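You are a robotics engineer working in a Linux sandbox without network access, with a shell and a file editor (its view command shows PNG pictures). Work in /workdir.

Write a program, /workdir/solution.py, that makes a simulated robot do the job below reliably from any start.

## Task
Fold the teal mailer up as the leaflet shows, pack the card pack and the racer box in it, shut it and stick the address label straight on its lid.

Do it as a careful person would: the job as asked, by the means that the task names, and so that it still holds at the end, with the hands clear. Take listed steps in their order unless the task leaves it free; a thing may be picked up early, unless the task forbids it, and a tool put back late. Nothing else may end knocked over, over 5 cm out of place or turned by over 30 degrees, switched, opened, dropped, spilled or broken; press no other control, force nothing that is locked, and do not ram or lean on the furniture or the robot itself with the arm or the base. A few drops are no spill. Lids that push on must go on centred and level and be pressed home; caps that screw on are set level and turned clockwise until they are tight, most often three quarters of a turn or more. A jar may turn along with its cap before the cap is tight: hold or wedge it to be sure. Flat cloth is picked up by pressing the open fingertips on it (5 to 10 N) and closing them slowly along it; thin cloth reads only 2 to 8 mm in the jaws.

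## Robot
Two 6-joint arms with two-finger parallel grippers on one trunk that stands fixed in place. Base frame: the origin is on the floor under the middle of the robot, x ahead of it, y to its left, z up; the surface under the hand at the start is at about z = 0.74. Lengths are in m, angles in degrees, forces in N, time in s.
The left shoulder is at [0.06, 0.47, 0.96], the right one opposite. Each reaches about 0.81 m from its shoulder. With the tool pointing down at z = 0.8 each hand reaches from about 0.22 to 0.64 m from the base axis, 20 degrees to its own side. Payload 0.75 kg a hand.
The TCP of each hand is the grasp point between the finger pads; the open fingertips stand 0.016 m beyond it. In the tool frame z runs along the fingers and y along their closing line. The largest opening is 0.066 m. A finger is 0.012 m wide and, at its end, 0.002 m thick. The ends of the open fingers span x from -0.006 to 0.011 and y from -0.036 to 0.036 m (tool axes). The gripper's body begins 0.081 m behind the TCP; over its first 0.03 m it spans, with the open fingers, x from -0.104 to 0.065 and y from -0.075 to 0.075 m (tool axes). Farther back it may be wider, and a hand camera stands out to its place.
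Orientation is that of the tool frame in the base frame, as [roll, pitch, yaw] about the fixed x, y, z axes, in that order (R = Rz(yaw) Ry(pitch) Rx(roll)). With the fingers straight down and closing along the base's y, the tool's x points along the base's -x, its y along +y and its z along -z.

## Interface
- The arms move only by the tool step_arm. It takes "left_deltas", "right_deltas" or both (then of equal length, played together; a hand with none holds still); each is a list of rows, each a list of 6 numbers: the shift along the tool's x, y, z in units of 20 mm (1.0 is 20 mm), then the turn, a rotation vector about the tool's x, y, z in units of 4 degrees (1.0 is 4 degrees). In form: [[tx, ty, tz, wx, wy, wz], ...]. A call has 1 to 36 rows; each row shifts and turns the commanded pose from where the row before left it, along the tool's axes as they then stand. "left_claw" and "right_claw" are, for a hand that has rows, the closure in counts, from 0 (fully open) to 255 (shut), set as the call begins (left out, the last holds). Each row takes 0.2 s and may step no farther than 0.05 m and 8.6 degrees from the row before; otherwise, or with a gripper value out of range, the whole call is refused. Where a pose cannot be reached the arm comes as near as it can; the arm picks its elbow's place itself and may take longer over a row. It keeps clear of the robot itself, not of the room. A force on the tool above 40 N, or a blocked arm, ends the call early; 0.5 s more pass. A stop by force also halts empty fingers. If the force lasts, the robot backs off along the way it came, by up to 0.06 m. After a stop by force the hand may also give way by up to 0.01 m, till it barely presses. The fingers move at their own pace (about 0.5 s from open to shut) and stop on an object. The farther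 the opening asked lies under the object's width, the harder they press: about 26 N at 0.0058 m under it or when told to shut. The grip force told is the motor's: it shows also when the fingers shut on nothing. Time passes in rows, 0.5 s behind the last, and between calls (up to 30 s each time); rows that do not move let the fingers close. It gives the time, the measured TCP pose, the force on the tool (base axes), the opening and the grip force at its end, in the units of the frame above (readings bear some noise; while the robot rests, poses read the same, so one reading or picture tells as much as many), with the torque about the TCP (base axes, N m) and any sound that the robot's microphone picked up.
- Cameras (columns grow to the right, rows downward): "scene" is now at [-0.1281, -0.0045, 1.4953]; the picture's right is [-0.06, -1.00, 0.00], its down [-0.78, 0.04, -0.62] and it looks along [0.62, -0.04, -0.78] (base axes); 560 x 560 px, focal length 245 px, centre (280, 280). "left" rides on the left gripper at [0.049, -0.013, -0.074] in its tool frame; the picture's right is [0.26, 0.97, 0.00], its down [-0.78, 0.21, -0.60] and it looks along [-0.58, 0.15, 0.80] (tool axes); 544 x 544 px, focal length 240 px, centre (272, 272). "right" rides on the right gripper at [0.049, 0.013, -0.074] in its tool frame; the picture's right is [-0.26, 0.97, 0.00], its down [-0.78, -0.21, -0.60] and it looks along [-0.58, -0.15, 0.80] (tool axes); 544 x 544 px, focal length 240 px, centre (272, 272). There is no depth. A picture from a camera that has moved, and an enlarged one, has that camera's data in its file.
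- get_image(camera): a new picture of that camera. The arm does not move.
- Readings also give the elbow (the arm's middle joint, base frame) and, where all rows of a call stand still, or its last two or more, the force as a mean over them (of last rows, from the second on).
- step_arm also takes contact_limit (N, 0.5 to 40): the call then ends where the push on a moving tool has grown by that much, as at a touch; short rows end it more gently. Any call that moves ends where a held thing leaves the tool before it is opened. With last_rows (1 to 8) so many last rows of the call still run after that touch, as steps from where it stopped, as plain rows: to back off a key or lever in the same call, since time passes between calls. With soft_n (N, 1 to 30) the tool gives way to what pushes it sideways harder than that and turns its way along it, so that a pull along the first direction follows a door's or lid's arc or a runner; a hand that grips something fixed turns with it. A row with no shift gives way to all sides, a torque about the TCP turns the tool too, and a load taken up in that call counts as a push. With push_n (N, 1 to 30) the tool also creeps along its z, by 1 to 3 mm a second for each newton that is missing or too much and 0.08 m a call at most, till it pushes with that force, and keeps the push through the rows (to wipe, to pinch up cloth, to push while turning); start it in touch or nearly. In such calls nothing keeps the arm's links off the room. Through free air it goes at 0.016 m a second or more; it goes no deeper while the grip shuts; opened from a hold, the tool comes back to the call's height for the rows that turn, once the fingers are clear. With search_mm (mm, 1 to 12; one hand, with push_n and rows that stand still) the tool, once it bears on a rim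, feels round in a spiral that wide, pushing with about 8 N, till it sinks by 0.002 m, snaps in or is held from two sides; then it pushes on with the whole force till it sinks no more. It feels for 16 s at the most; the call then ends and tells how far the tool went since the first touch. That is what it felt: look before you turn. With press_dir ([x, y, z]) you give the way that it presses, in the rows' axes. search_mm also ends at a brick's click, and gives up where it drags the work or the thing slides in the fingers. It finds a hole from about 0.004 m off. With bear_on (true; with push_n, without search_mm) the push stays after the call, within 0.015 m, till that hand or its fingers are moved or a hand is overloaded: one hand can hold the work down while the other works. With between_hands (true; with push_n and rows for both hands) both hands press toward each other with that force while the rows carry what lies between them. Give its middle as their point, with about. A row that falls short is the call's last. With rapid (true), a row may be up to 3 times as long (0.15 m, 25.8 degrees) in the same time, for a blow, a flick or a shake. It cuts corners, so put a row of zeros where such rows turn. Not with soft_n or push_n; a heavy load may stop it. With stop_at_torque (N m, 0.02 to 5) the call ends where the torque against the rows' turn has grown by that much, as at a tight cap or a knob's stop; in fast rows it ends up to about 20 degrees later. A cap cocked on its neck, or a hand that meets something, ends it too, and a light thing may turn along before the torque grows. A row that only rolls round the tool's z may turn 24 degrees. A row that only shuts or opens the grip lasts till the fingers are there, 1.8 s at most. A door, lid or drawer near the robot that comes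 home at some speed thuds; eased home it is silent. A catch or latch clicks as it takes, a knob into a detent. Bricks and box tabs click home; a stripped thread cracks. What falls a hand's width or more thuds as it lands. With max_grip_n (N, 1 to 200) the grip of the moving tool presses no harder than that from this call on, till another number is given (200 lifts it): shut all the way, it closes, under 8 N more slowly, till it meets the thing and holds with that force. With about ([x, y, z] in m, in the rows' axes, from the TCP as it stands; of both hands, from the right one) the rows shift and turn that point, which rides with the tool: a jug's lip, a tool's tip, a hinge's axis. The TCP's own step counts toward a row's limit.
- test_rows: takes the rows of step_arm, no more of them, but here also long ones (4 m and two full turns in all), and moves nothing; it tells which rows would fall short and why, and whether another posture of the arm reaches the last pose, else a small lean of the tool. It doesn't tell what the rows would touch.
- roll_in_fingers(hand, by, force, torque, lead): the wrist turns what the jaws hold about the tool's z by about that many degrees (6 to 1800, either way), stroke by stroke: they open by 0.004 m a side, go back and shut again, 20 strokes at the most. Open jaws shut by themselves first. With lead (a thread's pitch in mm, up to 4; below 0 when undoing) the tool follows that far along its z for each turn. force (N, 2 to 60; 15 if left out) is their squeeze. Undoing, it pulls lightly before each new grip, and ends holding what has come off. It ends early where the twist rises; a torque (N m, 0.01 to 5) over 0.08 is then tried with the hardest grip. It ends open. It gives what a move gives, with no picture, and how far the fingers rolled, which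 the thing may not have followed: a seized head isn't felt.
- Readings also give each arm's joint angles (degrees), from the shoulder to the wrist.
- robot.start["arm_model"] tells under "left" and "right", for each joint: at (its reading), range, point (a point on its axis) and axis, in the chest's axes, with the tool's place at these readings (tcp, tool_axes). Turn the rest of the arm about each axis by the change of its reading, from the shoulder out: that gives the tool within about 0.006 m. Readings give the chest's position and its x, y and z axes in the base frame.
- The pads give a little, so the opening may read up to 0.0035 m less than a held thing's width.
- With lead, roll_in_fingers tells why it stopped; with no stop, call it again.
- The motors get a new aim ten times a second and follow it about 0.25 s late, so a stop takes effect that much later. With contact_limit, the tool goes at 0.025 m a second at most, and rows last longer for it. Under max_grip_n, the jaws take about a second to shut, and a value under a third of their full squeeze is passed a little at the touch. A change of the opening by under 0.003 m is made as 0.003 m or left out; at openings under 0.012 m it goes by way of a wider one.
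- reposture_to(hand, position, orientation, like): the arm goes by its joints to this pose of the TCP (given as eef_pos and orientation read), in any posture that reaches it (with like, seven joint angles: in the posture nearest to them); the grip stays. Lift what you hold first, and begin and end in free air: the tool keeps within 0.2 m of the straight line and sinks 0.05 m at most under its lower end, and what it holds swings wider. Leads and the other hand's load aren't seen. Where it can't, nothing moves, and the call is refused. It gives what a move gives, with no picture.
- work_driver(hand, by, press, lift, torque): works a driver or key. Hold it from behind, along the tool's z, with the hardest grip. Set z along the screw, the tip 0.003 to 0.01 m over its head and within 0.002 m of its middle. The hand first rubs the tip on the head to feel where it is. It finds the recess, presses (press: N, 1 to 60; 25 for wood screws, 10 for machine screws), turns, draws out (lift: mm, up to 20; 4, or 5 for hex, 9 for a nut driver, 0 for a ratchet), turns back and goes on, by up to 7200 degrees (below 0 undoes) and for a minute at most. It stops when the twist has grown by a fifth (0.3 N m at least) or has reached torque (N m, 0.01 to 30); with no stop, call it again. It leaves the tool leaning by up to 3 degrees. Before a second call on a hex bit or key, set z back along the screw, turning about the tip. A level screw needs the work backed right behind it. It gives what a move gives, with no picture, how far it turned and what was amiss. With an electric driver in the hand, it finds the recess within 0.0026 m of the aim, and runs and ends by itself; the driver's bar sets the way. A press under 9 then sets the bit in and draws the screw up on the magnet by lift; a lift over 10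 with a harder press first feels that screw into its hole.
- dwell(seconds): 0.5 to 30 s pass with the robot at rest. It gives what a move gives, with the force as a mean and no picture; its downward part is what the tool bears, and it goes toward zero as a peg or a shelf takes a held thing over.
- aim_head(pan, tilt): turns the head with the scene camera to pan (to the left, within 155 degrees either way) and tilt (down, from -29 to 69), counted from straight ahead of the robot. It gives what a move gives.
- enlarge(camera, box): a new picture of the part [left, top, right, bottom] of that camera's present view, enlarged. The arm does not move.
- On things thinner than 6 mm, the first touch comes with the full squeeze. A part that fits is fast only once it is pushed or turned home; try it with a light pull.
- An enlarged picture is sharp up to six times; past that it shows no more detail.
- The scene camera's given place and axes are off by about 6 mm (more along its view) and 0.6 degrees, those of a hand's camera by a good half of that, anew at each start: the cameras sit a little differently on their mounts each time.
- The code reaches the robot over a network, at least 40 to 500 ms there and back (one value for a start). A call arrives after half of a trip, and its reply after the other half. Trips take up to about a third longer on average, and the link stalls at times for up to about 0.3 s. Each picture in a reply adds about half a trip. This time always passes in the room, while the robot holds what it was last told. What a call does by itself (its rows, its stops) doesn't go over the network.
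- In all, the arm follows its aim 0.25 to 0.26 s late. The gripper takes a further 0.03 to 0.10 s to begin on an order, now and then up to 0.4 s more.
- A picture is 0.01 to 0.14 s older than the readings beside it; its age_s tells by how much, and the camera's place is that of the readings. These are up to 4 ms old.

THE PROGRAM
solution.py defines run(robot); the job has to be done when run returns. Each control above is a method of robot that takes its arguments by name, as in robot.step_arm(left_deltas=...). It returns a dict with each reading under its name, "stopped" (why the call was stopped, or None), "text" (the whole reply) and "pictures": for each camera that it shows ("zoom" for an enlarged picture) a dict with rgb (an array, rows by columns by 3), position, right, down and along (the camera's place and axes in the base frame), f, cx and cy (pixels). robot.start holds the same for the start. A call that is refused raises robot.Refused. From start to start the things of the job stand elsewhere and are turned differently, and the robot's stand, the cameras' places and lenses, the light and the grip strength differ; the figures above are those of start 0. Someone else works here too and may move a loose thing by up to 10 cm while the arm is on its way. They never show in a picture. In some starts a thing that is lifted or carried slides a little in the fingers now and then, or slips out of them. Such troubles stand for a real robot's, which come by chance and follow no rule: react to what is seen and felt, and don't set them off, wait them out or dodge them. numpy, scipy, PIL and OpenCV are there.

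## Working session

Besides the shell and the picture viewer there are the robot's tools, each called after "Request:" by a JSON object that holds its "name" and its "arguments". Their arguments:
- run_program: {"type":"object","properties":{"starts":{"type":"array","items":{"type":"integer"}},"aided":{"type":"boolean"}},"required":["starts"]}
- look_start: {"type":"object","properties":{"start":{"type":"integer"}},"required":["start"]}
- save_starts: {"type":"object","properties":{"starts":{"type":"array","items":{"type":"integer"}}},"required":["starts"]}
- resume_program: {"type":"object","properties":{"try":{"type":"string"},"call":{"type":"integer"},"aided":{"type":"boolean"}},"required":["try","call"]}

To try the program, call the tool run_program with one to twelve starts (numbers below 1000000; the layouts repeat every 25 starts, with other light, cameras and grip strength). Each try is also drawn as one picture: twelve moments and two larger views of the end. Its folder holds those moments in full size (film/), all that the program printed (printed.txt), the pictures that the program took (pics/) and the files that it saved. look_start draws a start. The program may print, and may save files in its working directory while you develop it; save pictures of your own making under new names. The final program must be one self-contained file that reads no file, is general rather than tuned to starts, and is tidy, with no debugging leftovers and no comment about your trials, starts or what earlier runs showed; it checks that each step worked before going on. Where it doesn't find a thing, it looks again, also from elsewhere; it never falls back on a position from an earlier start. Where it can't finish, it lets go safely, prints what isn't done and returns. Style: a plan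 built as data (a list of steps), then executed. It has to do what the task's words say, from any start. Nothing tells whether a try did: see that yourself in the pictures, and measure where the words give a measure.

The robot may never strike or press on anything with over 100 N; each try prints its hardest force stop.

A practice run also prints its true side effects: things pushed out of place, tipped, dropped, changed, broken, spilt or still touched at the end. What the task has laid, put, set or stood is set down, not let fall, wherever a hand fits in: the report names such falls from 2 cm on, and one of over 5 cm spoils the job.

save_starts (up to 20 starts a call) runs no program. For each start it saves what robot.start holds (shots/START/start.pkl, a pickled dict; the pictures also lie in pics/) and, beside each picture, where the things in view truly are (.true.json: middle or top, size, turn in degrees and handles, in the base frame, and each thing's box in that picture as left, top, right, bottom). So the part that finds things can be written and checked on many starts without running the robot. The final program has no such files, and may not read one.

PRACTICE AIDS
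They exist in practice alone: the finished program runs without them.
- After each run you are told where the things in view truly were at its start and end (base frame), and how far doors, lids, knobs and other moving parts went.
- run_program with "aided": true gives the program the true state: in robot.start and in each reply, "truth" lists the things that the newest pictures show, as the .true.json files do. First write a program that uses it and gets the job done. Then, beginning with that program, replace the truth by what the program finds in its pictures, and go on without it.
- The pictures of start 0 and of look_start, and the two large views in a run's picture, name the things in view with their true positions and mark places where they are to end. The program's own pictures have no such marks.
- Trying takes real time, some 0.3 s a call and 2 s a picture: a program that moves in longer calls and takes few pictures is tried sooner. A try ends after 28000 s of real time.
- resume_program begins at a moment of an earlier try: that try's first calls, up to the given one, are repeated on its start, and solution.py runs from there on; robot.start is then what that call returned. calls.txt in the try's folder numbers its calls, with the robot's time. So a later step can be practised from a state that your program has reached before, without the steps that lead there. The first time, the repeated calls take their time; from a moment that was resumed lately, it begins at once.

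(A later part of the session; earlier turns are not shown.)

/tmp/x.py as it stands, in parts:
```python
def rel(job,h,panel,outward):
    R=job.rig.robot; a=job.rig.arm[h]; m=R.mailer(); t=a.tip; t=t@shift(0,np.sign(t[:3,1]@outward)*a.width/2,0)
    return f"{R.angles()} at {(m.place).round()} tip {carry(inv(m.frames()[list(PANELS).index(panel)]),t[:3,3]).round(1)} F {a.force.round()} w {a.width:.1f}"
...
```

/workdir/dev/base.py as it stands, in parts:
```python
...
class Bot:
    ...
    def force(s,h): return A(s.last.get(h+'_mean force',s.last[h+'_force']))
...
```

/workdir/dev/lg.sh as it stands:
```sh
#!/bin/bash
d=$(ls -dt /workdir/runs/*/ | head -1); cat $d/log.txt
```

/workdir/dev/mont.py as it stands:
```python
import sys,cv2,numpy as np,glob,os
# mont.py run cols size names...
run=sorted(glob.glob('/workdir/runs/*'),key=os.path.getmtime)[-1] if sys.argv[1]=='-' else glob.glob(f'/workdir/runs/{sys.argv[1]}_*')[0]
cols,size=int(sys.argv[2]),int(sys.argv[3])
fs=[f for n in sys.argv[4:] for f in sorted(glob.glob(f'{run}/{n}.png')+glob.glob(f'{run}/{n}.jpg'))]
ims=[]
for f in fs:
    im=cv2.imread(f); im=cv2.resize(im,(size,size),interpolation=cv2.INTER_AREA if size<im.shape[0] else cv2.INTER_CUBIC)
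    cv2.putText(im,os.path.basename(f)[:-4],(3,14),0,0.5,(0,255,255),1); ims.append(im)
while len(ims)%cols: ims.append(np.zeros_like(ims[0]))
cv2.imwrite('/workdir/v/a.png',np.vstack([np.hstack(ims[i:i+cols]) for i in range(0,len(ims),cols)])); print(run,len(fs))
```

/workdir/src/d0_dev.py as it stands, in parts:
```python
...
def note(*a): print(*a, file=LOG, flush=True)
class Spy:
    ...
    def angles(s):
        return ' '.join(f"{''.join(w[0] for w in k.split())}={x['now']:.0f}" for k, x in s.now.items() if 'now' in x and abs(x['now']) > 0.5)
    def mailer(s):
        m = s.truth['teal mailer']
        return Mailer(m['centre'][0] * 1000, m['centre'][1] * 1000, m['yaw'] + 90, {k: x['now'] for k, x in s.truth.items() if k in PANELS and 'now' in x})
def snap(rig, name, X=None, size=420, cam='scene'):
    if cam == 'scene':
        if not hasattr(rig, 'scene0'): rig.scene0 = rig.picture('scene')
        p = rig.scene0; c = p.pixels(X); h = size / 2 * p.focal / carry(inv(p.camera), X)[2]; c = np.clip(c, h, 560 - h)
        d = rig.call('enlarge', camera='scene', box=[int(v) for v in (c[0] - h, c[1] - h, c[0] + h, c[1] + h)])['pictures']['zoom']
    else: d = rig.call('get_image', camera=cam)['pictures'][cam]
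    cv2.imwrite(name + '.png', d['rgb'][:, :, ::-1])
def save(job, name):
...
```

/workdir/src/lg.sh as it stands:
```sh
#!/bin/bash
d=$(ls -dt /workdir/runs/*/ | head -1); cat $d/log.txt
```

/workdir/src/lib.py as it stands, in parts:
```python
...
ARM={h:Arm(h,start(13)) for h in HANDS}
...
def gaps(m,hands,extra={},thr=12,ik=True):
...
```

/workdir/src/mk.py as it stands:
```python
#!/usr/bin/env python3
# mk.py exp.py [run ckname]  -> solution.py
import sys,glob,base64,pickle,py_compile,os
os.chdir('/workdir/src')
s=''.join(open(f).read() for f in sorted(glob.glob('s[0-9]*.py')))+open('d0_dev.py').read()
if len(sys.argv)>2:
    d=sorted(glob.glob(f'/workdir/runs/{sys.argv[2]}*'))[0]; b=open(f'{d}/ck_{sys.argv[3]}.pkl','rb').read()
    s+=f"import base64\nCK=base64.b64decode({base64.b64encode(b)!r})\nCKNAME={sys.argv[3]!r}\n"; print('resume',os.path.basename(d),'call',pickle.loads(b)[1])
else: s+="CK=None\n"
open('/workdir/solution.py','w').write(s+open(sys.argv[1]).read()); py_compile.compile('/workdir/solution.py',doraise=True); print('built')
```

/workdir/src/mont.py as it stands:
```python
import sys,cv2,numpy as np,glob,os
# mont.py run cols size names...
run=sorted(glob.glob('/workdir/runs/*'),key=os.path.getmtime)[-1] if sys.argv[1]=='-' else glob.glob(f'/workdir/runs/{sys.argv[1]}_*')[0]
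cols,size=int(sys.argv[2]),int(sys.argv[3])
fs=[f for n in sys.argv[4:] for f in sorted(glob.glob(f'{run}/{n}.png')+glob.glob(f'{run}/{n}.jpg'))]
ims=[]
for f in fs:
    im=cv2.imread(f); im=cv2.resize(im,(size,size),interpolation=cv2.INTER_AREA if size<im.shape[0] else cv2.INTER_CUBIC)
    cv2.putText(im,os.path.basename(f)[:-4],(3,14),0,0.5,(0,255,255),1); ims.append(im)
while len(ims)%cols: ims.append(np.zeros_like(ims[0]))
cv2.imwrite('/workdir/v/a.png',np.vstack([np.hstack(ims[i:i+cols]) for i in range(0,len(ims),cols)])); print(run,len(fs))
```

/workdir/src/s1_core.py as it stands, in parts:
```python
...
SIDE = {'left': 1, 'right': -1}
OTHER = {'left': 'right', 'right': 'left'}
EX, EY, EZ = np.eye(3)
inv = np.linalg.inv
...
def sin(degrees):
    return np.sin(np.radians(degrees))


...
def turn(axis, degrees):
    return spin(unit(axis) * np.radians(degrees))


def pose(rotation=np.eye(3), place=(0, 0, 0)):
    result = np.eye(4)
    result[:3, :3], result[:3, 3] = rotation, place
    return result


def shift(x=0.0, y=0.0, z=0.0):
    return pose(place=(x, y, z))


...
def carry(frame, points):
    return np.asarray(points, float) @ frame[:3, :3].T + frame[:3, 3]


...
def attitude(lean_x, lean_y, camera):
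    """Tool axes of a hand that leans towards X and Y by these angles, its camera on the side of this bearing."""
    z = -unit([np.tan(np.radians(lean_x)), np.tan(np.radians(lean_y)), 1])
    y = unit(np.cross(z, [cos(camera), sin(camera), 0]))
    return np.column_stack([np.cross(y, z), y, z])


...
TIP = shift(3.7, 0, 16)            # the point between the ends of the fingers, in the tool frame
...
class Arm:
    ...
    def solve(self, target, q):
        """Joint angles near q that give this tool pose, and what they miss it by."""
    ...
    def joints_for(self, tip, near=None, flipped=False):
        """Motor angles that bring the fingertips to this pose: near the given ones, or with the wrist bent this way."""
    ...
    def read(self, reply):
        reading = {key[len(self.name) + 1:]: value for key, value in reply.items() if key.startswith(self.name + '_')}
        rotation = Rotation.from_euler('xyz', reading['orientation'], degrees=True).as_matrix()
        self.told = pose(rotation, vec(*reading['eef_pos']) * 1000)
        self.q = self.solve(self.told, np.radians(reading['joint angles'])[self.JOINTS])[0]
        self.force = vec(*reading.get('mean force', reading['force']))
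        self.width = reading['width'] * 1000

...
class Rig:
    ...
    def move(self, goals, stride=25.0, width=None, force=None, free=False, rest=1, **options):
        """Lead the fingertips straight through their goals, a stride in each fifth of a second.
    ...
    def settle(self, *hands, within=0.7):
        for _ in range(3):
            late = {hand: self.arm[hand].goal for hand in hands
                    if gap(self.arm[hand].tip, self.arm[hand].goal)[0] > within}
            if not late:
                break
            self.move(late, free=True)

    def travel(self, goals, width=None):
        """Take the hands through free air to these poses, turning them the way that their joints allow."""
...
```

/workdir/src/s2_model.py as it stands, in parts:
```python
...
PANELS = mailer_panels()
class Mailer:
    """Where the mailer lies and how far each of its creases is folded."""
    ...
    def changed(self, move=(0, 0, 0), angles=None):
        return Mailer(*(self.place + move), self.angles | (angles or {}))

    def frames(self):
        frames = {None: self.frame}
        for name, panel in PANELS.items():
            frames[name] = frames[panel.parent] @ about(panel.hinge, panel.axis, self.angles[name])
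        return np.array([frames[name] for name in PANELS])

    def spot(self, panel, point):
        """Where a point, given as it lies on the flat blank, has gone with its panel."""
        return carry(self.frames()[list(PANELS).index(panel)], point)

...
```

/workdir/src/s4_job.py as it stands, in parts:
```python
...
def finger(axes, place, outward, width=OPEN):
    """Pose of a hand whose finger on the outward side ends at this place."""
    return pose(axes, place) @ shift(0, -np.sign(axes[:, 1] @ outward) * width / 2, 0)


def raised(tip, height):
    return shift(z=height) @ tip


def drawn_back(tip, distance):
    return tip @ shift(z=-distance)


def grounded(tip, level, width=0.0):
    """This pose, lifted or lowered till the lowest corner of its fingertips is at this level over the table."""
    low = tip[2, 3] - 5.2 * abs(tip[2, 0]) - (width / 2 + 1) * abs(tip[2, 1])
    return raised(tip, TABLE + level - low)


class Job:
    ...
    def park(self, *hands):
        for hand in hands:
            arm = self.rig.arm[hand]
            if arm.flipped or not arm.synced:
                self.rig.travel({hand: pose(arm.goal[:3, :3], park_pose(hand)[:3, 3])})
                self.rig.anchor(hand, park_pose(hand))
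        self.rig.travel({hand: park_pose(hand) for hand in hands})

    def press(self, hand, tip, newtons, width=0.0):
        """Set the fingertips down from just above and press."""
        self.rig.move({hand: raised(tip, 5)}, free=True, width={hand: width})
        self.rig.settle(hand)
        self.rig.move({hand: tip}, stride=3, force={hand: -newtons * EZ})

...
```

```bash
cd /workdir/src; ./lg.sh
```

```text
(6, 42, -1, 6)  at [303.   3.   3.] tip [ 121.5 -104.1    4. ] F [-8. -6.  7.] w 65.7
     at [303.   2.   3.] tip [ 118.4 -102.2    4.1] F [14.  6. -6.] w 66.1
    rbe=1 at [302.   1.   1.] tip [104.8 -92.7  13. ] F [ 8.  6. -8.] w 66.1
(6, 42, -1, 10) rbe=1 at [302.   1.   1.] tip [ 121.  -103.6    4. ] F [-6. -6.  6.] w 65.7
     at [301.   0.   1.] tip [ 118.2 -103.3    3.9] F [15.  5. -5.] w 66.1
    rbe=7 bw=6 at [298.  -1.  -1.] tip [ 117.7 -103.5   13.8] F [ 15.   4. -10.] w 66.1
(3, 42, -1, 8)  at [298.  -1.  -1.] tip [ 119.9 -106.6    4. ] F [-4. -4.  5.] w 66.1
     at [298.  -1.  -2.] tip [ 119.9 -104.4    4.2] F [11.  3.  4.] w 66.1
     at [297.  -2.  -2.] tip [ 94.8 -96.3  13.2] F [ 6.  6. -8.] w 66.1
(6, 25, 0, 8)  at [297.  -2.  -2.] tip [ 120.1 -103.7    2.8] F [2. 1. 4.] w 66.1
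     at [297.  -2.  -2.] tip [ 119.  -109.1    2.5] F [12.  2. -6.] w 66.1
     at [297.  -2.  -3.] tip [ 96.1 -96.6  12.4] F [ 7.  7. -7.] w 66.1
(6, 15, 0, 8)  at [297.  -3.  -3.] tip [ 121.6 -103.7    2.9] F [-2. -1.  4.] w 66.1
     at [297.  -3.  -3.] tip [ 119.6 -106.     1.7] F [15.  5. -4.] w 66.1
     at [297.  -3.  -3.] tip [ 95.4 -97.2  11.9] F [ 8.  7. -8.] w 66.1
(12, 42, -1, 8)  at [297.  -3.  -3.] tip [ 120.6 -103.     4.1] F [-7. -4.  8.] w 65.7
     at [297.  -3.  -3.] tip [ 118.6 -104.3    4.4] F [14.  5. -6.] w 66.1
     at [295.  -4.  -5.] tip [ 98.3 -93.   13.5] F [ 8.  6. -8.] w 66.1
```

```bash
cd /workdir/src; cat > x3.py <<'E'
@guarded
def run(job):
    rig=job.rig; R=rig.robot; m=job.mailer; F=m.frame
    hold=grounded(F@pose(attitude(0,35,90),(-20,-55,3)),3)
    a=F@pose(turn(EY,6)@attitude(0,-10,-90),(100,-104,60))
    rig.travel({'right':a,'left':raised(hold,40)},{'left':0,'right':66}); job.press('left',hold,14)
    for t,psi,z,f,steps in ((6,3,-1,8,6),(0,3,-1,8,6),(6,3,-1,8,1),(0,3,-1,8,1),(-6,3,-1,8,1),(6,3,-1,13,1)):
        m=R.mailer(); F=m.frame; ax=F[:3,:3]@turn(EY,t)@attitude(0,-psi,-90); up=5.2*sin(psi); w=66 if t>3 else 0
        K=lambda th,X,z: raised(finger(ax,m.changed(angles={'back wall':th}).spot('back wall',(X,-106,z)),F[:3,0],66),up)
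        if t<3:
            ax=F[:3,:3]@turn(EY,t)@attitude(0,-psi,-90); K=lambda th,X,z: raised(pose(ax,m.changed(angles={'back wall':th}).spot('back wall',(X+2.5,-106,z))),up); ax=F[:3,:3]@turn(EY,t+27.5)@attitude(0,-psi,-90)
        rig.move({'right':K(0,122,20)},free=True,width={'right':w}); rig.move({'right':K(0,121.5,6)},free=True); rig.settle('right')
        rig.move({'right':K(0,121,z)},stride=4); note((t,psi,z,f),rel(job,'right','floor',EX))
        rig.move({'right':K(0,118.5,z)},stride=4,force={'right':-f*F[:3,0]}); note('   ',rel(job,'right','floor',EX))
        if steps==1: rig.move({'right':K(15,118,0)},stride=30,force={'right':-f*F[:3,0]}); note('   ',rel(job,'right','floor',EX))
        else:
            for k in range(1,steps): rig.move({'right':K(1.5*k,118,0)},force={'right':-f*F[:3,0]}); note('   ',rel(job,'right','floor',EX))
        rig.move({'right':[K(8,124,0),K(0,125,8)]})
E
cat xb.py x3.py > /tmp/x.py; python3 mk.py /tmp/x.py 027 drag
```

```text
resume 027_start13 call 57
built
```

Request:
{"name": "resume_program", "arguments": {"try": "027_start13", "call": 57, "aided": true}}

```text
start 13: the program ran to its end; ended at 140 s after 7 calls; force stops 1, the hardest at 40 N; side effects: order box right back ear is still touched; picture: runs/030_start13/film.png
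truly, at the start (base frame, m): teal mailer middle [0.348, 0.0, 0.741], turned -90.0 degrees; card pack middle [0.345, 0.323, 0.758], turned -6.0 degrees; teal mailer inside top [0.352, 0.0, 0.743], turned -90.0 degrees; racer box middle [0.365, 0.452, 0.76], turned -13.0 degrees; address label middle [0.278, -0.348, 0.815], turned -99.0 degrees; teal mailer right outer wall middle [0.347, -0.126, 0.741], turned to -0.0 degrees (shut 90.0, open 0.0); teal mailer left inner wall middle [0.348, 0.197, 0.741], turned to 0.0 degrees (shut 90.0, open 0.0); teal mailer right wall top middle [0.347, -0.162, 0.741], turned to 0.0 degrees (shut 90.0, open 0.0); teal mailer right front ear middle [0.26, -0.115, 0.741], turned to -0.0 degrees (shut 90.0, open 0.0); teal mailer left wall top middle [0.348, 0.162, 0.741], turned to 0.0 degrees (shut 90.0, open 0.0); teal mailer right back ear middle [0.435, -0.115, 0.741], turned to 0.0 degrees (shut 90.0, open 0.0); teal mailer right inner wall middle [0.347, -0.197, 0.741], turned to 0.0 degrees (shut 90.0, open 0.0); teal mailer left outer wall middle [0.348, 0.126, 0.741], turned to -0.0 degrees (shut 90.0, open 0.0); teal mailer front wall middle [0.259, 0.0, 0.741], turned to 0.0 degrees (shut 90.0, open 0.0); teal mailer back wall middle [0.437, 0.0, 0.741], turned to -0.0 degrees (shut 90.0, open 0.0); teal mailer left back ear middle [0.436, 0.115, 0.741], turned to 0.0 degrees (shut 90.0, open 0.0)
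truly, at the end (base frame, m): teal mailer middle [0.303, 0.002, 0.742], turned -88.0 degrees; card pack middle [0.345, 0.323, 0.758], turned -6.0 degrees; racer box middle [0.365, 0.452, 0.76], turned -13.0 degrees; address label middle [0.278, -0.348, 0.815], turned -99.0 degrees; teal mailer right back ear middle [0.395, -0.109, 0.742], turned to 0.0 degrees (shut 90.0, open 0.0); teal mailer right outer wall middle [0.307, -0.124, 0.742], turned to 0.0 degrees (shut 90.0, open 0.0); teal mailer front wall middle [0.214, -0.001, 0.742], turned to 0.0 degrees (shut 90.0, open 0.0); teal mailer right lid wing middle [0.483, -0.097, 0.742], turned to 0.0 degrees (shut 90.0, open 0.0); teal mailer right front ear middle [0.219, -0.116, 0.742], turned to 0.0 degrees (shut 90.0, open 0.0); teal mailer back wall middle [0.392, 0.006, 0.742], turned to -0.0 degrees (shut 90.0, open 0.0); teal mailer right wall top middle [0.309, -0.16, 0.742], turned to -0.0 degrees (shut 90.0, open 0.0); teal mailer right inner wall middle [0.31, -0.195, 0.742], turned to -0.0 degrees (shut 90.0, open 0.0); teal mailer lid middle [0.479, 0.009, 0.742], turned to 0.0 degrees (shut 90.0, open 0.0); teal mailer left outer wall middle [0.298, 0.128, 0.742], turned to 0.0 degrees (shut 90.0, open 0.0); teal mailer left front ear middle [0.21, 0.114, 0.742], turned to 0.0 degrees (shut 90.0, open 0.0); teal mailer left back ear middle [0.386, 0.121, 0.742], turned to 0.0 degrees (shut 90.0, open 0.0)
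truly, parts that move: teal mailer right outer wall turns from 90 (shut) to 0 (open) degrees: -0 at the start, -0 to -0 on the way, 0 at the end; teal mailer left inner wall turns from 90 (shut) to 0 (open) degrees: 0 at the start, 0 to 0 on the way, 0 at the end; teal mailer right wall top turns from 90 (shut) to 0 (open) degrees: 0 at the start, 0 to 0 on the way, -0 at the end; teal mailer right front ear turns from 90 (shut) to 0 (open) degrees: -0 at the start, -0 to -0 on the way, 0 at the end; teal mailer left wall top turns from 90 (shut) to 0 (open) degrees: 0 at the start, 0 to 0 on the way, 0 at the end; teal mailer right back ear turns from 90 (shut) to 0 (open) degrees: 0 at the start, 0 to 0 on the way, 0 at the end; teal mailer right inner wall turns from 90 (shut) to 0 (open) degrees: 0 at the start, 0 to 0 on the way, -0 at the end; teal mailer left outer wall turns from 90 (shut) to 0 (open) degrees: -0 at the start, -0 to -0 on the way, 0 at the end
```

```bash
cd /workdir/src; ./lg.sh
```

```text
(6, 3, -1, 8)  at [303.   3.   3.] tip [ 121.7 -104.6    0.6] F [2. 4. 7.] w 65.7
STOP 64 stopped in row 2 (left hand): the force on the tool passed its limit at 40 N (the readings are from after the stop); the commanded pose is now the mea
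tore(CK, robot) if CK else Job(Spy(robot)))
  File "solution.py", line 829, in run
    rig.move({'right':K(0,118.5,z)},stride=4,force={'right':-f*F[:3,0]}); note('   ',rel(job,'right','floor',EX))
  File "solution.py", line 287, in move
    self.play({hand: way + way[-1:] * rest for hand, way in commands.items()}, width or {}, options)
  File "solution.py", line 307, in play
    raise Setback(f'a move was stopped: {trouble}')
<run_path>.Setback: a move was stopped: stopped in row 2 (left hand): the force on the tool passed its limit at 40 N (the readings are from after the stop); the commanded
```

```bash
cd /workdir/src; sed -i "s/job.press('left',hold,14)/job.press('left',hold,10); note(rig.arm['left'].force)/; s/(6,3,-1,13,1)/(6,3,-1,11,1)/" x3.py; cat xb.py x3.py > /tmp/x.py; python3 mk.py /tmp/x.py 027 drag
```

```text
resume 027_start13 call 57
built
```

Request:
{"name": "resume_program", "arguments": {"try": "027_start13", "call": 57, "aided": true}}

```text
start 13: the program ran to its end; ended at 150 s after 16 calls; force stops 0; side effects: order box is still touched; picture: runs/031_start13/film.png
truly, at the start (base frame, m): teal mailer middle [0.348, 0.0, 0.741], turned -90.0 degrees; card pack middle [0.345, 0.323, 0.758], turned -6.0 degrees; teal mailer inside top [0.352, 0.0, 0.743], turned -90.0 degrees; racer box middle [0.365, 0.452, 0.76], turned -13.0 degrees; address label middle [0.278, -0.348, 0.815], turned -99.0 degrees; teal mailer right outer wall middle [0.347, -0.126, 0.741], turned to -0.0 degrees (shut 90.0, open 0.0); teal mailer left inner wall middle [0.348, 0.197, 0.741], turned to 0.0 degrees (shut 90.0, open 0.0); teal mailer right wall top middle [0.347, -0.162, 0.741], turned to 0.0 degrees (shut 90.0,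 open 0.0); teal mailer right front ear middle [0.26, -0.115, 0.741], turned to -0.0 degrees (shut 90.0, open 0.0); teal mailer left wall top middle [0.348, 0.162, 0.741], turned to 0.0 degrees (shut 90.0, open 0.0); teal mailer right back ear middle [0.435, -0.115, 0.741], turned to 0.0 degrees (shut 90.0, open 0.0); teal mailer right inner wall middle [0.347, -0.197, 0.741], turned to 0.0 degrees (shut 90.0, open 0.0); teal mailer left outer wall middle [0.348, 0.126, 0.741], turned to -0.0 degrees (shut 90.0, open 0.0); teal mailer front wall middle [0.259, 0.0, 0.741], turned to 0.0 degrees (shut 90.0, open 0.0); teal mailer back wall middle [0.437, 0.0, 0.741], turned to -0.0 degrees (shut 90.0, open 0.0); teal mailer left back ear middle [0.436, 0.115, 0.741], turned to 0.0 degrees (shut 90.0, open 0.0)
truly, at the end (base frame, m): teal mailer middle [0.302, 0.0, 0.741], turned -89.0 degrees; card pack middle [0.345, 0.323, 0.758], turned -6.0 degrees; racer box middle [0.365, 0.452, 0.76], turned -13.0 degrees; address label middle [0.278, -0.348, 0.815], turned -99.0 degrees; teal mailer right back ear middle [0.392, -0.113, 0.742], turned to 0.1 degrees (shut 90.0, open 0.0); teal mailer right lid wing middle [0.481, -0.101, 0.742], turned to 0.0 degrees (shut 90.0, open 0.0); teal mailer right outer wall middle [0.305, -0.126, 0.742], turned to 0.0 degrees (shut 90.0, open 0.0); teal mailer front wall middle [0.213, -0.002, 0.742], turned to 0.0 degrees (shut 90.0, open 0.0); teal mailer right front ear middle [0.217, -0.117, 0.742], turned to 0.0 degrees (shut 90.0, open 0.0); teal mailer back wall middle [0.391, 0.003, 0.741], turned to -0.0 degrees (shut 90.0, open 0.0); teal mailer right wall top middle [0.306, -0.161, 0.742], turned to -0.0 degrees (shut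 90.0, open 0.0); teal mailer lid middle [0.478, 0.005, 0.742], turned to 0.0 degrees (shut 90.0, open 0.0); teal mailer right inner wall middle [0.306, -0.197, 0.742], turned to -0.0 degrees (shut 90.0, open 0.0); teal mailer left outer wall middle [0.299, 0.126, 0.742], turned to 0.1 degrees (shut 90.0, open 0.0); teal mailer left front ear middle [0.211, 0.113, 0.742], turned to 0.0 degrees (shut 90.0, open 0.0); teal mailer tuck flap middle [0.562, 0.007, 0.742], turned to -0.0 degrees (shut 90.0, open 0.0)
truly, parts that move: teal mailer right outer wall turns from 90 (shut) to 0 (open) degrees: -0 at the start, -0 to -0 on the way, 0 at the end; teal mailer left inner wall turns from 90 (shut) to 0 (open) degrees: 0 at the start, 0 to 0 on the way, 0 at the end; teal mailer right wall top turns from 90 (shut) to 0 (open) degrees: 0 at the start, 0 to 0 on the way, -0 at the end; teal mailer right front ear turns from 90 (shut) to 0 (open) degrees: -0 at the start, -0 to -0 on the way, 0 at the end; teal mailer left wall top turns from 90 (shut) to 0 (open) degrees: 0 at the start, 0 to 0 on the way, 0 at the end; teal mailer right back ear turns from 90 (shut) to 0 (open) degrees: 0 at the start, 0 to 0.3 on the way, 0.1 at the end; teal mailer right inner wall turns from 90 (shut) to 0 (open) degrees: 0 at the start, 0 to 0 on the way, -0 at the end; teal mailer left outer wall turns from 90 (shut) to 0 (open) degrees: -0 at the start, -0 to 0.1 on the way, 0.1 at the end
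```

```bash
cd /workdir/src; ./lg.sh
```

```text
[-6.2 12.5 23.1]
(6, 3, -1, 8)  at [303.   2.   3.] tip [ 122.  -105.1    0.6] F [3. 1. 6.] w 65.7
     at [303.   2.   2.] tip [ 119.9 -103.9    0.5] F [14.  7. -4.] w 66.1
     at [302.   1.   2.] tip [ 119.3 -104.6    0.8] F [18. 11. -6.] w 66.1
    bw=1 at [302.   1.   2.] tip [ 118.7 -104.8    1.8] F [ 4. -3. -6.] w 66.1
     at [302.   1.   1.] tip [ 119.4 -103.6    2.9] F [13.  8. -6.] w 66.1
     at [302.   0.   1.] tip [113.5 -97.2   4. ] F [ 5.  3. -5.] w 66.1
     at [302.   0.   1.] tip [104.4 -89.5   4.4] F [ 1.  1. -6.] w 66.1
 CK else Job(Spy(robot)))
  File "solution.py", line 827, in run
    rig.move({'right':K(0,122,20)},free=True,width={'right':w}); rig.move({'right':K(0,121.5,6)},free=True); rig.settle('right')
  File "solution.py", line 283, in move
    aims = {hand: self.arm[hand].aims_along(way[1:], (force or {}).get(hand, np.zeros(3)))
  File "solution.py", line 229, in aims_along
    step = self.joints_for(tip, q) - q
  File "solution.py", line 190, in joints_for
    raise Setback(f'the {self.name} hand cannot reach {tip[:3, 3].round()}')
<run_path>.Setback: the right hand cannot reach [ 428. -104.  760.]
```

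```bash
cd /workdir/src; python3 - <<'E'
s=open('s4_job.py').read()
s=s.replace('''def raised(''','''def on_panel(mailer, panel, point, bearing, rise, camera, width):
    """Pose of a hand with one fingertip at a point of a panel, and the other finger on the panel's inner side.

    Seen on the flat blank, the hand lies towards this bearing and rises from the card by this angle, with its
    camera to the left (1) or the right (-1) of the bearing.
    """
    frame = mailer.frames()[list(PANELS).index(panel)]
    axes = turn(EZ, bearing) @ turn(EY, -rise) @ np.column_stack([camera * EY, -camera * EZ, -EX])
    return frame @ pose(axes, point) @ shift(0, -camera * width / 2, 0)


def raised(''',1)
open('s4_job.py','w').write(s)
E
cat > o2.py <<'E'
from lib import *
a=ARM['right']
def keys(psi,e): return [(0,0,(90,-142.5,0),-90,84,66),(0,20,(90,-135,0),-90,60,66),(0,52,(98,-90-e,0),-psi,0,3),(20,45,(98,-90-e,0),-psi,0,3),(45,25,(98,-90-e,0),-psi,0,3)]+[(th,0,(98,-90-e,0),-psi,0,3) for th in (75,90,100,110,120,130,143)]
for yaw in (-30,-15,0,20):
 for psi,e in ((55,15),(40,25)):
  m=Mailer(290,0,yaw); q=None; o=[]
  for th,al,P,b,ri,w in keys(psi,e):
    mm=m.changed(angles={'back wall':th,'right back ear':al}); G=on_panel(mm,'right back ear',P,b,ri,-1,w)
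    q,er=a.solve(G@inv(TIP),a.joints_for(G) if q is None else q); o.append(np.degrees(q))
    if yaw==0: print('  ',th,al,{k:v for k,v in gaps(mm,{'right':(G,w)},thr=8,ik=False).items() if 'rbe' not in k})
  o=np.array(o).round().astype(int); print(yaw,psi,'q3',o[:,3],'q4',o[:,4],'q5',o[:,5],'q1max',o[:,1].max())
E
python3 o2.py
```

```text
-30 55 q3 [  2   3  77  93 139 151 174 190 205 217 227 236] q4 [34 31 50 33 35 46 44 45 49 54 59 67] q5 [  80   79  -19  -41 -108 -155 -179 -195 -209 -221 -231 -242] q1max 42
-30 40 q3 [  2   3  68  71  94 122 170 210 234 246 254 260] q4 [34 31 67 49 33 25 17 20 28 38 47 59] q5 [  80   79  -13  -25  -70 -128 -174 -213 -235 -246 -253 -260] q1max 45
-15 55 q3 [  4   8  59  67 102 115 137 153 169 182 193 203] q4 [39 37 63 44 39 46 42 43 47 53 61 72] q5 [  60   57   -9  -29  -89 -140 -166 -184 -202 -216 -227 -238] q1max 46
-15 40 q3 [  4   8  54  54  68  85 112 150 188 208 219 229] q4 [39 37 82 63 45 34 21 17 22 32 44 58] q5 [  60   57   -4  -19  -58 -109 -138 -177 -214 -233 -243 -250] q1max 55
   0 0 {'r.f+-bw': 4}
   0 20 {}
   0 52 {}
   20 45 {}
   45 25 {}
   75 0 {}
   90 0 {}
   100 0 {}
   110 0 {}
   120 0 {}
   130 0 {}
   143 0 {'r.rail-table': -11, 'r.rail-riw': 0, 'r.cube-table': 6, 'r.cube-riw': 3, 'r.d405-platform': 7, 'r.wrist-platform': 1}
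0 55 q3 [  6  10  48  52  76  87 103 118 134 148 160 171] q4 [46 44 79 59 48 52 44 43 44 49 57 70] q5 [  42   39   -3  -24  -74 -124 -149 -168 -189 -208 -223 -238] q1max 58
   0 0 {'r.f+-bw': 4}
   0 20 {}
   0 52 {'r.d405-table': -5}
   20 45 {}
   45 25 {'r.f--rw': 4}
   75 0 {'r.f+-rw': 5, 'r.f--rw': 5}
   90 0 {'r.f+-rw': 5, 'r.f--rw': 5}
   100 0 {'r.f+-rw': 5, 'r.f--rw': 5}
   110 0 {'r.f+-rw': 5, 'r.f--rw': 5}
   120 0 {'r.f+-rw': 5, 'r.f--rw': 5}
   130 0 {'r.f+-rw': 5, 'r.f--rw': 5}
   143 0 {'r.f+-rw': 5, 'r.f--rw': 5, 'r.rail-table': 3, 'r.d405-platform': 7, 'r.wrist-platform': 1}
0 40 q3 [  6  10  47  44  53  63  78 100 136 166 183 196] q4 [ 46  44 101  79  59  46  31  24  22  29  41  58] q5 [  42   39    4  -16  -54 -101 -121 -146 -184 -216 -234 -246] q1max 70
20 55 q3 [ 6 11 42 45 53 60 56 52 49 47 45 45] q4 [ 57  57 110 114 109 107 103  99  95  89  82  71] q5 [ 23  20   8   9 -10 -46 -54 -60 -66 -74 -82 -95] q1max 155
20 40 q3 [ 6 11 40 39 47 48 42 38 34 29 25 22] q4 [ 57  57 127 114 118 116 113 109 104  98  89  74] q5 [ 23  20   4  -5 -15 -47 -52 -56 -61 -67 -73 -82] q1max 156
```

```bash
cd /workdir/src; cat > xb.py <<'E'
def rel(job,h,panel,outward):
    R=job.rig.robot; a=job.rig.arm[h]; m=R.mailer(); t=a.tip; t=t@shift(0,np.sign(t[:3,1]@outward)*a.width/2,0)
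    return f"{R.angles()} at {(m.place).round()} tip {carry(inv(m.frames()[list(PANELS).index(panel)]),t[:3,3]).round(1)} F {a.force.round()} w {a.width:.1f}"
def tween(keys,n=4):
    keys=np.array(keys,float); return [a+(b-a)*s for a,b in zip(keys,keys[1:]) for s in np.linspace(0,1,n+1)[1:]]
def wall(job,name,h,hold,top=100):
    rig=job.rig; R=rig.robot; m=job.mailer; F=m.frame; s=SIDE[h]; e=1 if name=='back' else -1; W=name+' wall'; E=f'{h} {name} ear'; o=OTHER[h]
    def K(th,al,x,y,z,psi,rise,w): return on_panel(m.changed(angles={W:th,E:al}),E,(e*x,s*y,z),s*(90-e*(90-psi)),rise,s*e,w)
    i=[0]
    def say():
        n=f'{name[0]}{i[0]:02d}'; i[0]+=1; note(n,rel(job,h,E,-m.changed(angles=R.mailer().angles).frames()[list(PANELS).index(E)][:3,2]+s*EY*0.2)); snap(rig,n,carry(F,(40*e,0,50)))
    def go(keys,**k): rig.move({h:[K(*x) for x in tween(keys)]},width={h:keys[-1][-1] if keys[-1][-1]>3 else 0},**k); say()
    hold=grounded(F@hold,3); a=K(0,0,92,146,0,90,84,66)
    rig.travel({o:raised(hold,40),h:raised(a,40)},{o:0,h:66}); job.press(o,hold,10)
    rig.move({h:raised(a,6)},free=True); rig.settle(h); rig.move({h:a},stride=4)
    push={h:-5*s*F[:3,1]}
    rig.move({h:K(0,0,92,142,0,90,84,66)},stride=4,force=push); say()
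    rig.move({h:[K(0,10,92,141,0,90,74,66),K(0,25,92,139,0,90,57,66)]},stride=15,force={h:push[h]*0.7}); say()
    go([(0,25,92,139,0,90,57,66),(0,42,94,134,0,80,30,36)],stride=12)
    go([(0,42,94,134,0,80,30,36),(0,52,96,130,0,70,3,14)],stride=12)
    go([(0,52,96,130,0,70,3,14),(0,52,98,106,0,58,0,14)],stride=12)
    go([(0,52,98,106,0,58,0,14),(0,52,98,106,0,58,0,3)],rest=3)
    go([(0,52,98,106,0,58,0,3),(20,45,98,106,0,58,0,3),(45,25,98,106,0,57,0,3)],stride=10)
    go([(45,25,98,106,0,57,0,3),(75,0,98,106,0,55,0,3)],stride=10)
    rig.move({o:drawn_back(raised(hold,5),90)}); job.park(o); say()
    go([(75,0,98,106,0,55,0,3),(top,0,98,106,0,55,0,3)],stride=10); save(job,name+'100')
    ax=rig.arm[h].goal[:3,:3]
    P=lambda th,x,y,w: finger(ax,m.changed(angles={W:th}).spot(W,(e*x,s*y,0)),e*F[:3,0],w)
    rig.move({h:[P(top+8,100,96,20),P(top+16,104,88,20)]+[P(th,105,85,20) for th in (125,135,145)]},width={h:20},stride=12,rest=3); say()
    rig.move({h:[P(th,105,85,20) for th in (130,115,100,85)]},stride=10); say()
    rig.move({h:drawn_back(rig.arm[h].goal,100)}); job.park(h); say()
    job.mailer=R.mailer(); save(job,name)
E
cat > x3.py <<'E'
@guarded
def run(job):
    wall(job,'back','right',pose(attitude(0,30,90),(-15,-35,3)))
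E
cat xb.py x3.py > /tmp/x.py; python3 mk.py /tmp/x.py 027 drag
```

```text
resume 027_start13 call 57
built
```

Request:
{"name": "resume_program", "arguments": {"try": "027_start13", "call": 57, "aided": true}}

```text
start 13: the program ran to its end; ended at 187 s after 40 calls; force stops 0; side effects: none; picture: runs/032_start13/film.png
truly, at the start (base frame, m): teal mailer middle [0.348, 0.0, 0.741], turned -90.0 degrees; card pack middle [0.345, 0.323, 0.758], turned -6.0 degrees; teal mailer inside top [0.352, 0.0, 0.743], turned -90.0 degrees; racer box middle [0.365, 0.452, 0.76], turned -13.0 degrees; address label middle [0.278, -0.348, 0.815], turned -99.0 degrees; teal mailer right outer wall middle [0.347, -0.126, 0.741], turned to -0.0 degrees (shut 90.0, open 0.0); teal mailer left inner wall middle [0.348, 0.197, 0.741], turned to 0.0 degrees (shut 90.0, open 0.0); teal mailer right wall top middle [0.347, -0.162, 0.741], turned to 0.0 degrees (shut 90.0, open 0.0); teal mailer right front ear middle [0.26, -0.115, 0.741], turned to -0.0 degrees (shut 90.0, open 0.0); teal mailer left wall top middle [0.348, 0.162, 0.741], turned to 0.0 degrees (shut 90.0, open 0.0); teal mailer right back ear middle [0.435, -0.115, 0.741], turned to 0.0 degrees (shut 90.0, open 0.0); teal mailer right inner wall middle [0.347, -0.197, 0.741], turned to 0.0 degrees (shut 90.0, open 0.0); teal mailer left outer wall middle [0.348, 0.126, 0.741], turned to -0.0 degrees (shut 90.0, open 0.0); teal mailer front wall middle [0.259, 0.0, 0.741], turned to 0.0 degrees (shut 90.0, open 0.0); teal mailer back wall middle [0.437, 0.0, 0.741], turned to -0.0 degrees (shut 90.0, open 0.0); teal mailer left back ear middle [0.436, 0.115, 0.741], turned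 to 0.0 degrees (shut 90.0, open 0.0)
truly, at the end (base frame, m): teal mailer middle [0.301, 0.007, 0.742], turned -85.0 degrees; card pack middle [0.345, 0.323, 0.758], turned -6.0 degrees; teal mailer inside top [0.305, 0.007, 0.743], turned -85.0 degrees; racer box middle [0.365, 0.452, 0.76], turned -13.0 degrees; address label middle [0.278, -0.348, 0.815], turned -99.0 degrees; label feeder middle [0.319, -0.355, 0.777], turned -99.0 degrees; order board middle [0.355, 0.392, 0.744], turned -9.0 degrees; teal mailer right inner wall middle [0.317, -0.19, 0.742], turned to -0.0 degrees (shut 90.0, open 0.0); teal mailer left inner wall middle [0.284, 0.203, 0.742], turned to 0.0 degrees (shut 90.0, open 0.0); teal mailer left wall top middle [0.287, 0.168, 0.742], turned to 0.0 degrees (shut 90.0, open 0.0); teal mailer right wall top middle [0.314, -0.154, 0.742], turned to -0.0 degrees (shut 90.0, open 0.0); teal mailer left outer wall middle [0.29, 0.132, 0.742], turned to 0.0 degrees (shut 90.0, open 0.0); teal mailer left back ear middle [0.378, 0.129, 0.742], turned to 0.0 degrees (shut 90.0, open 0.0); teal mailer right outer wall middle [0.311, -0.119, 0.742], turned to 0.0 degrees (shut 90.0, open 0.0); teal mailer right back ear middle [0.398, -0.1, 0.744], turned to 5.2 degrees (shut 90.0, open 0.0); teal mailer right front ear middle [0.223, -0.115, 0.742], turned to 0.0 degrees (shut 90.0, open 0.0)
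truly, parts that move: teal mailer right outer wall turns from 90 (shut) to 0 (open) degrees: -0 at the start, -0 to -0 on the way, 0 at the end; teal mailer left inner wall turns from 90 (shut) to 0 (open) degrees: 0 at the start, 0 to 0 on the way, 0 at the end; teal mailer right wall top turns from 90 (shut) to 0 (open) degrees: 0 at the start, 0 to 0 on the way, -0 at the end; teal mailer right front ear turns from 90 (shut) to 0 (open) degrees: -0 at the start, -0 to -0 on the way, 0 at the end; teal mailer left wall top turns from 90 (shut) to 0 (open) degrees: 0 at the start, 0 to 0 on the way, 0 at the end; teal mailer right back ear turns from 90 (shut) to 0 (open) degrees: 0 at the start, 0 to 23.7 on the way, 5.2 at the end; teal mailer right inner wall turns from 90 (shut) to 0 (open) degrees: 0 at the start, 0 to 0 on the way, -0 at the end; teal mailer left outer wall turns from 90 (shut) to 0 (open) degrees: -0 at the start, -0 to -0 on the way, 0 at the end
```

```bash
cd /workdir/src; ./lg.sh; python3 mont.py - 5 260 'b??'
```

```text
b00  at [303.   2.   3.] tip [  93.9 -141.2    0.2] F [-11. -16.   4.] w 66.1
b01 rbe=24 at [303.   3.   4.] tip [  93.3 -142.2    0.8] F [12.  7. -5.] w 66.1
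b02 rbe=6 at [302.   4.   5.] tip [  90.1 -130.8   25.6] F [-10.  -7.   2.] w 36.1
b03 rbe=6 at [302.   3.   5.] tip [  92.5 -122.4   27.9] F [-10.  -7.   4.] w 14.1
b04 rbe=6 at [302.   3.   5.] tip [  94.1 -106.3   11.3] F [-12.  -8.   5.] w 14.1
b05 rbe=6 at [302.   3.   5.] tip [  94.5 -106.2   10.1] F [1. 0. 2.] w 0.0
b06 rbe=5 at [302.   3.   5.] tip [  79.  -109.2   33.9] F [ 8.  5. -7.] w 0.0
b07 rbe=5 at [303.   3.   5.] tip [  63.2 -110.6   39.1] F [ 6.  5. -8.] w 0.0
b08 rbe=5 at [301.   7.   5.] tip [  64.6 -114.9   39.9] F [ 4.  3. -6.] w 0.0
b09 rbe=5 at [301.   7.   5.] tip [  49.7 -113.7   40.8] F [ 7.  4. -8.] w 0.0
== checkpoint back100 call 90 t 171.5
b10 rbe=5 at [301.   7.   5.] tip [ -0.7 -89.6  28.6] F [2. 2. 4.] w 20.1
b11 rbe=5 at [301.   7.   5.] tip [ 40.5 -94.1  46.5] F [-6. -4.  5.] w 20.1
b12 rbe=5 at [301.   7.   5.] tip [   0.7 -370.3  226.8] F [9. 4. 1.] w 20.1
== checkpoint back call 97 t 186.2
/workdir/runs/032_start13 13
```

```bash
cd /workdir/runs; for d in 01[5-9]_start13 020_start13; do if grep -q "def scoop(t,z0,press,r)" $d/solution.py 2>/dev/null; then echo $d; cut -c1-230 $d/log.txt | tail -18; fi; done | tail -20
```

```text
019_start13
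6 1.5 None 42 2.2 [-3. -7.  4.] [ -6. -10.   4.] -0:(47.7,-0.6) [-1. -6. -8.] 12:(47.6,0.5) 13:(47.5,0.4)
6 0.5 None 42 1.1 [ -6. -10.   6.] [ -5. -11.   9.] 0:(50.0,-0.9) [-1. -4. -8.] 13:(47.7,0.3) 14:(47.7,0.4)
6 -0.5 None 42 0.8 [-0. -3. 11.] [ -5. -16.  12.] 0:(52.1,-0.6) [-1. -4. -7.] 13:(47.8,0.7) 14:(47.8,0.9)
6 -2 None 42 0.7 [ -6. -13.  13.] [ -8. -18.  18.] 0:(54.0,-0.8) [-0. -5. -8.] 12:(47.8,0.9) 14:(47.8,0.7)
6 2.5 (5, 10) 42 2.6 [-4. -8.  2.] [ -4. -11.   4.] -0:(47.9,0.0) [ 1. -3. 24.] -0:(48.2,-0.7) [-3. -6. -8.] 12:(47.8,0.1) 13:(47.6,-0.1)
6 1.5 (5, 10) 42 1.9 [-3. -7.  4.] [ -4. -11.   3.] 0:(47.9,-0.2) [4. 2. 7.] -0:(48.2,-0.7) [-1. -5. -8.] 13:(47.9,-0.1) 14:(47.7,0.3)
6 0 (8, 10) 42 0.9 [-4. -9.  7.] [ -4. -10.   5.] 1:(48.7,-1.2) [ 4. -3.  8.] 0:(48.0,-1.3) [ 0. -4. -7.] 14:(47.9,-0.2) 15:(47.9,-0.4)
6 1.5 (8, 20) 40 1.4 [-4. -6.  4.] [ -4. -11.   3.] 1:(47.9,-1.3) [ 4.  0. 21.] 0:(48.0,-1.3) [-1. -8. -8.] 12:(47.6,-0.7) 13:(47.9,-0.3)
6 1.5 (5, 10) 38 1.4 [-4. -7.  4.] [ -5. -11.   3.] 1:(48.0,-1.2) [-1. -4. 25.] 1:(48.2,-1.5) [-1. -9. -8.] 10:(47.7,-1.3) 11:(47.4,-0.9)
6 1 (5, 10) 42 0.7 [-3. -8.  5.] [-5. -9.  3.] 1:(48.2,-1.8) [3. 1. 8.] 1:(48.2,-1.7) [-0. -3. -8.] 15:(47.7,-0.8) 16:(47.8,-1.0)
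15.7
60 53:(38.5,0.2) [-0.2 -1.8 -7.9] back 10 25.5 25.5 rfe=26 lfe=0 fw=-0 row=0 low=0 rwt=0 lwt=-0 riw=0 liw=-0 lbe=0 rbe=-0
90 78:(36.3,3.1) [-4.6 -8.8  2.2] back 40 40.8 39.7 rfe=40 lfe=0 fw=-0 low=0 row=0 rwt=0 lwt=-0 riw=0 liw=-0 lbe=0 rbe=-0
120 110:(34.9,2.4) [-4.5 -8.9  2.8] back 70 63.6 63.3 lfe=0 rfe=63 fw=-0 low=0 row=0 lwt=-0 rwt=-0 liw=-0 riw=0 lbe=0 rbe=-0
150 146:(36.3,0.6) [-3.4 -7.7  4.8] back 100 93.7 93.1 lfe=0 rfe=93 fw=-0 low=0 lwt=-0 row=-0 liw=-0 rwt=-0 riw=0 lbe=0 bw=-0
170 171:(36.8,-1.9) [-3.9 -7.9  5.2] back 120 112.6 111.6 lfe=0 rfe=112 fw=-0 low=0 lwt=-0 row=-0 liw=-0 rwt=-0 lbe=0 riw=0 bw=-0
109.0
```

```bash
cd /workdir/src; python3 - <<'E'
s=open('xb.py').read()
a=s.index("    push={h:"); b=s.index("    rig.move({o:drawn_back")
s=s[:a]+'''    rig.move({h:K(0,0,92,135,0,90,84,66)},stride=4); say()
    rig.move({h:[K(0,al,92,134,-1,90,90-t-al,66) for al,t in ((15,6),(32,12),(50,20),(70,24),(90,22),(112,18))]},stride=18,rest=2); say()
    rig.move({h:[K(0,90,92,138,-1,90,-22,66),K(0,67,92,160,-8,90,0,66)]},stride=18); say()
    go([(0,67,92,160,-8,90,0,66),(0,67,110,152,-15,65,0,34)],free=True)
    go([(0,67,110,152,-15,65,0,34),(0,67,98,108,-15,60,0,34)],stride=15,free=True)
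    go([(0,67,98,108,0,60,0,3),(0,67,98,108,0,60,0,3)],rest=3)
    go([(0,67,98,108,0,60,0,3),(20,55,98,108,0,59,0,3),(45,30,98,108,0,57,0,3)],stride=10)
    go([(45,30,98,108,0,57,0,3),(75,0,98,108,0,55,0,3)],stride=10)
'''+s[b:]
s=s.replace("(75,0,98,106,0,55,0,3),(top,0,98,106,0,55,0,3)","(75,0,98,108,0,55,0,3),(top,0,98,108,0,55,0,3)")
open('xb.py','w').write(s)
E
cat xb.py x3.py > /tmp/x.py; python3 mk.py /tmp/x.py 027 drag
```

```text
resume 027_start13 call 57
built
```

Request:
{"name": "resume_program", "arguments": {"try": "027_start13", "call": 57, "aided": true}}

```text
start 13: the program ran to its end; ended at 188 s after 39 calls; force stops 0; side effects: none; picture: runs/033_start13/film.png
truly, at the start (base frame, m): teal mailer middle [0.348, 0.0, 0.741], turned -90.0 degrees; card pack middle [0.345, 0.323, 0.758], turned -6.0 degrees; teal mailer inside top [0.352, 0.0, 0.743], turned -90.0 degrees; racer box middle [0.365, 0.452, 0.76], turned -13.0 degrees; address label middle [0.278, -0.348, 0.815], turned -99.0 degrees; teal mailer right outer wall middle [0.347, -0.126, 0.741], turned to -0.0 degrees (shut 90.0, open 0.0); teal mailer left inner wall middle [0.348, 0.197, 0.741], turned to 0.0 degrees (shut 90.0, open 0.0); teal mailer right wall top middle [0.347, -0.162, 0.741], turned to 0.0 degrees (shut 90.0, open 0.0); teal mailer right front ear middle [0.26, -0.115, 0.741], turned to -0.0 degrees (shut 90.0, open 0.0); teal mailer left wall top middle [0.348, 0.162, 0.741], turned to 0.0 degrees (shut 90.0, open 0.0); teal mailer right back ear middle [0.435, -0.115, 0.741], turned to 0.0 degrees (shut 90.0, open 0.0); teal mailer right inner wall middle [0.347, -0.197, 0.741], turned to 0.0 degrees (shut 90.0, open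 0.0); teal mailer left outer wall middle [0.348, 0.126, 0.741], turned to -0.0 degrees (shut 90.0, open 0.0); teal mailer front wall middle [0.259, 0.0, 0.741], turned to 0.0 degrees (shut 90.0, open 0.0); teal mailer back wall middle [0.437, 0.0, 0.741], turned to -0.0 degrees (shut 90.0, open 0.0); teal mailer left back ear middle [0.436, 0.115, 0.741], turned to 0.0 degrees (shut 90.0, open 0.0)
truly, at the end (base frame, m): teal mailer middle [0.302, 0.006, 0.742], turned -87.0 degrees; card pack middle [0.345, 0.323, 0.758], turned -6.0 degrees; teal mailer inside top [0.306, 0.006, 0.743], turned -87.0 degrees; racer box middle [0.365, 0.452, 0.76], turned -13.0 degrees; address label middle [0.278, -0.348, 0.815], turned -99.0 degrees; label feeder middle [0.319, -0.355, 0.777], turned -99.0 degrees; order board middle [0.355, 0.392, 0.744], turned -9.0 degrees; teal mailer right inner wall middle [0.314, -0.191, 0.742], turned to -0.0 degrees (shut 90.0, open 0.0); teal mailer left inner wall middle [0.29, 0.203, 0.742], turned to -0.0 degrees (shut 90.0, open 0.0); teal mailer left wall top middle [0.292, 0.167, 0.742], turned to -0.0 degrees (shut 90.0, open 0.0); teal mailer right wall top middle [0.312, -0.156, 0.742], turned to -0.0 degrees (shut 90.0, open 0.0); teal mailer left outer wall middle [0.294, 0.132, 0.742], turned to 0.0 degrees (shut 90.0, open 0.0); teal mailer right outer wall middle [0.309, -0.12, 0.742], turned to 0.0 degrees (shut 90.0, open 0.0); teal mailer left back ear middle [0.382, 0.126, 0.742], turned to 0.0 degrees (shut 90.0, open 0.0); teal mailer right back ear middle [0.396, -0.104, 0.742], turned to 1.1 degrees (shut 90.0, open 0.0); teal mailer right front ear middle [0.221, -0.114, 0.742], turned to 0.0 degrees (shut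 90.0, open 0.0)
truly, parts that move: teal mailer right outer wall turns from 90 (shut) to 0 (open) degrees: -0 at the start, -0 to -0 on the way, 0 at the end; teal mailer left inner wall turns from 90 (shut) to 0 (open) degrees: 0 at the start, 0 to 0 on the way, -0 at the end; teal mailer right wall top turns from 90 (shut) to 0 (open) degrees: 0 at the start, 0 to 0 on the way, -0 at the end; teal mailer right front ear turns from 90 (shut) to 0 (open) degrees: -0 at the start, -0 to -0 on the way, 0 at the end; teal mailer left wall top turns from 90 (shut) to 0 (open) degrees: 0 at the start, 0 to 0 on the way, -0 at the end; teal mailer right back ear turns from 90 (shut) to 0 (open) degrees: 0 at the start, 0 to 1.1 on the way, 1.1 at the end; teal mailer right inner wall turns from 90 (shut) to 0 (open) degrees: 0 at the start, 0 to 0 on the way, -0 at the end; teal mailer left outer wall turns from 90 (shut) to 0 (open) degrees: -0 at the start, -0 to -0 on the way, 0 at the end
```

```bash
cd /workdir/src; ./lg.sh; python3 mont.py - 5 260 'b??'
```

```text
b00  at [303.   2.   3.] tip [  94.4 -142.2    0. ] F [-12. -15.   9.] w 66.1
b01 rbe=1 at [303.   3.   4.] tip [ 90.2 -78.   42.8] F [-9. -9.  2.] w 66.1
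b02 rbe=1 at [303.   3.   4.] tip [  90.6 -128.3   61.8] F [10.  9. -5.] w 66.1
b03 rbe=1 at [303.   3.   4.] tip [ 108.3 -133.2   50.7] F [-13.  -8.   2.] w 33.8
b04 rbe=1 at [303.   3.   4.] tip [  95.  -113.2   10.3] F [-15. -10.   4.] w 33.8
b05 rbe=1 at [303.   3.   4.] tip [ 95.3 -97.9  17.6] F [-13.  -9.   4.] w 0.0
b06 rbe=1 at [303.   3.   4.] tip [  78.2 -105.4   37.8] F [ 8.  6. -7.] w 0.0
b07 rbe=1 at [303.   3.   4.] tip [  64.5 -108.7   41.3] F [-8. -3.  4.] w 0.0
b08 rbe=1 at [302.   6.   3.] tip [  68.3 -110.5   41.3] F [-5. -1.  3.] w 0.0
b09 rbe=1 at [302.   6.   3.] tip [  53.  -109.8   43.1] F [ 8.  3. -8.] w 0.0
== checkpoint back100 call 89 t 172.6
b10 rbe=1 at [302.   6.   3.] tip [  1.5 -84.9  29.4] F [2. 1. 4.] w 20.1
b11 rbe=1 at [302.   6.   3.] tip [ 43.5 -86.4  47.5] F [-6. -4.  4.] w 20.1
b12 rbe=1 at [302.   6.   3.] tip [  10.3 -352.4  247.8] F [9. 5. 2.] w 20.1
== checkpoint back call 96 t 187.6
/workdir/runs/033_start13 13
```

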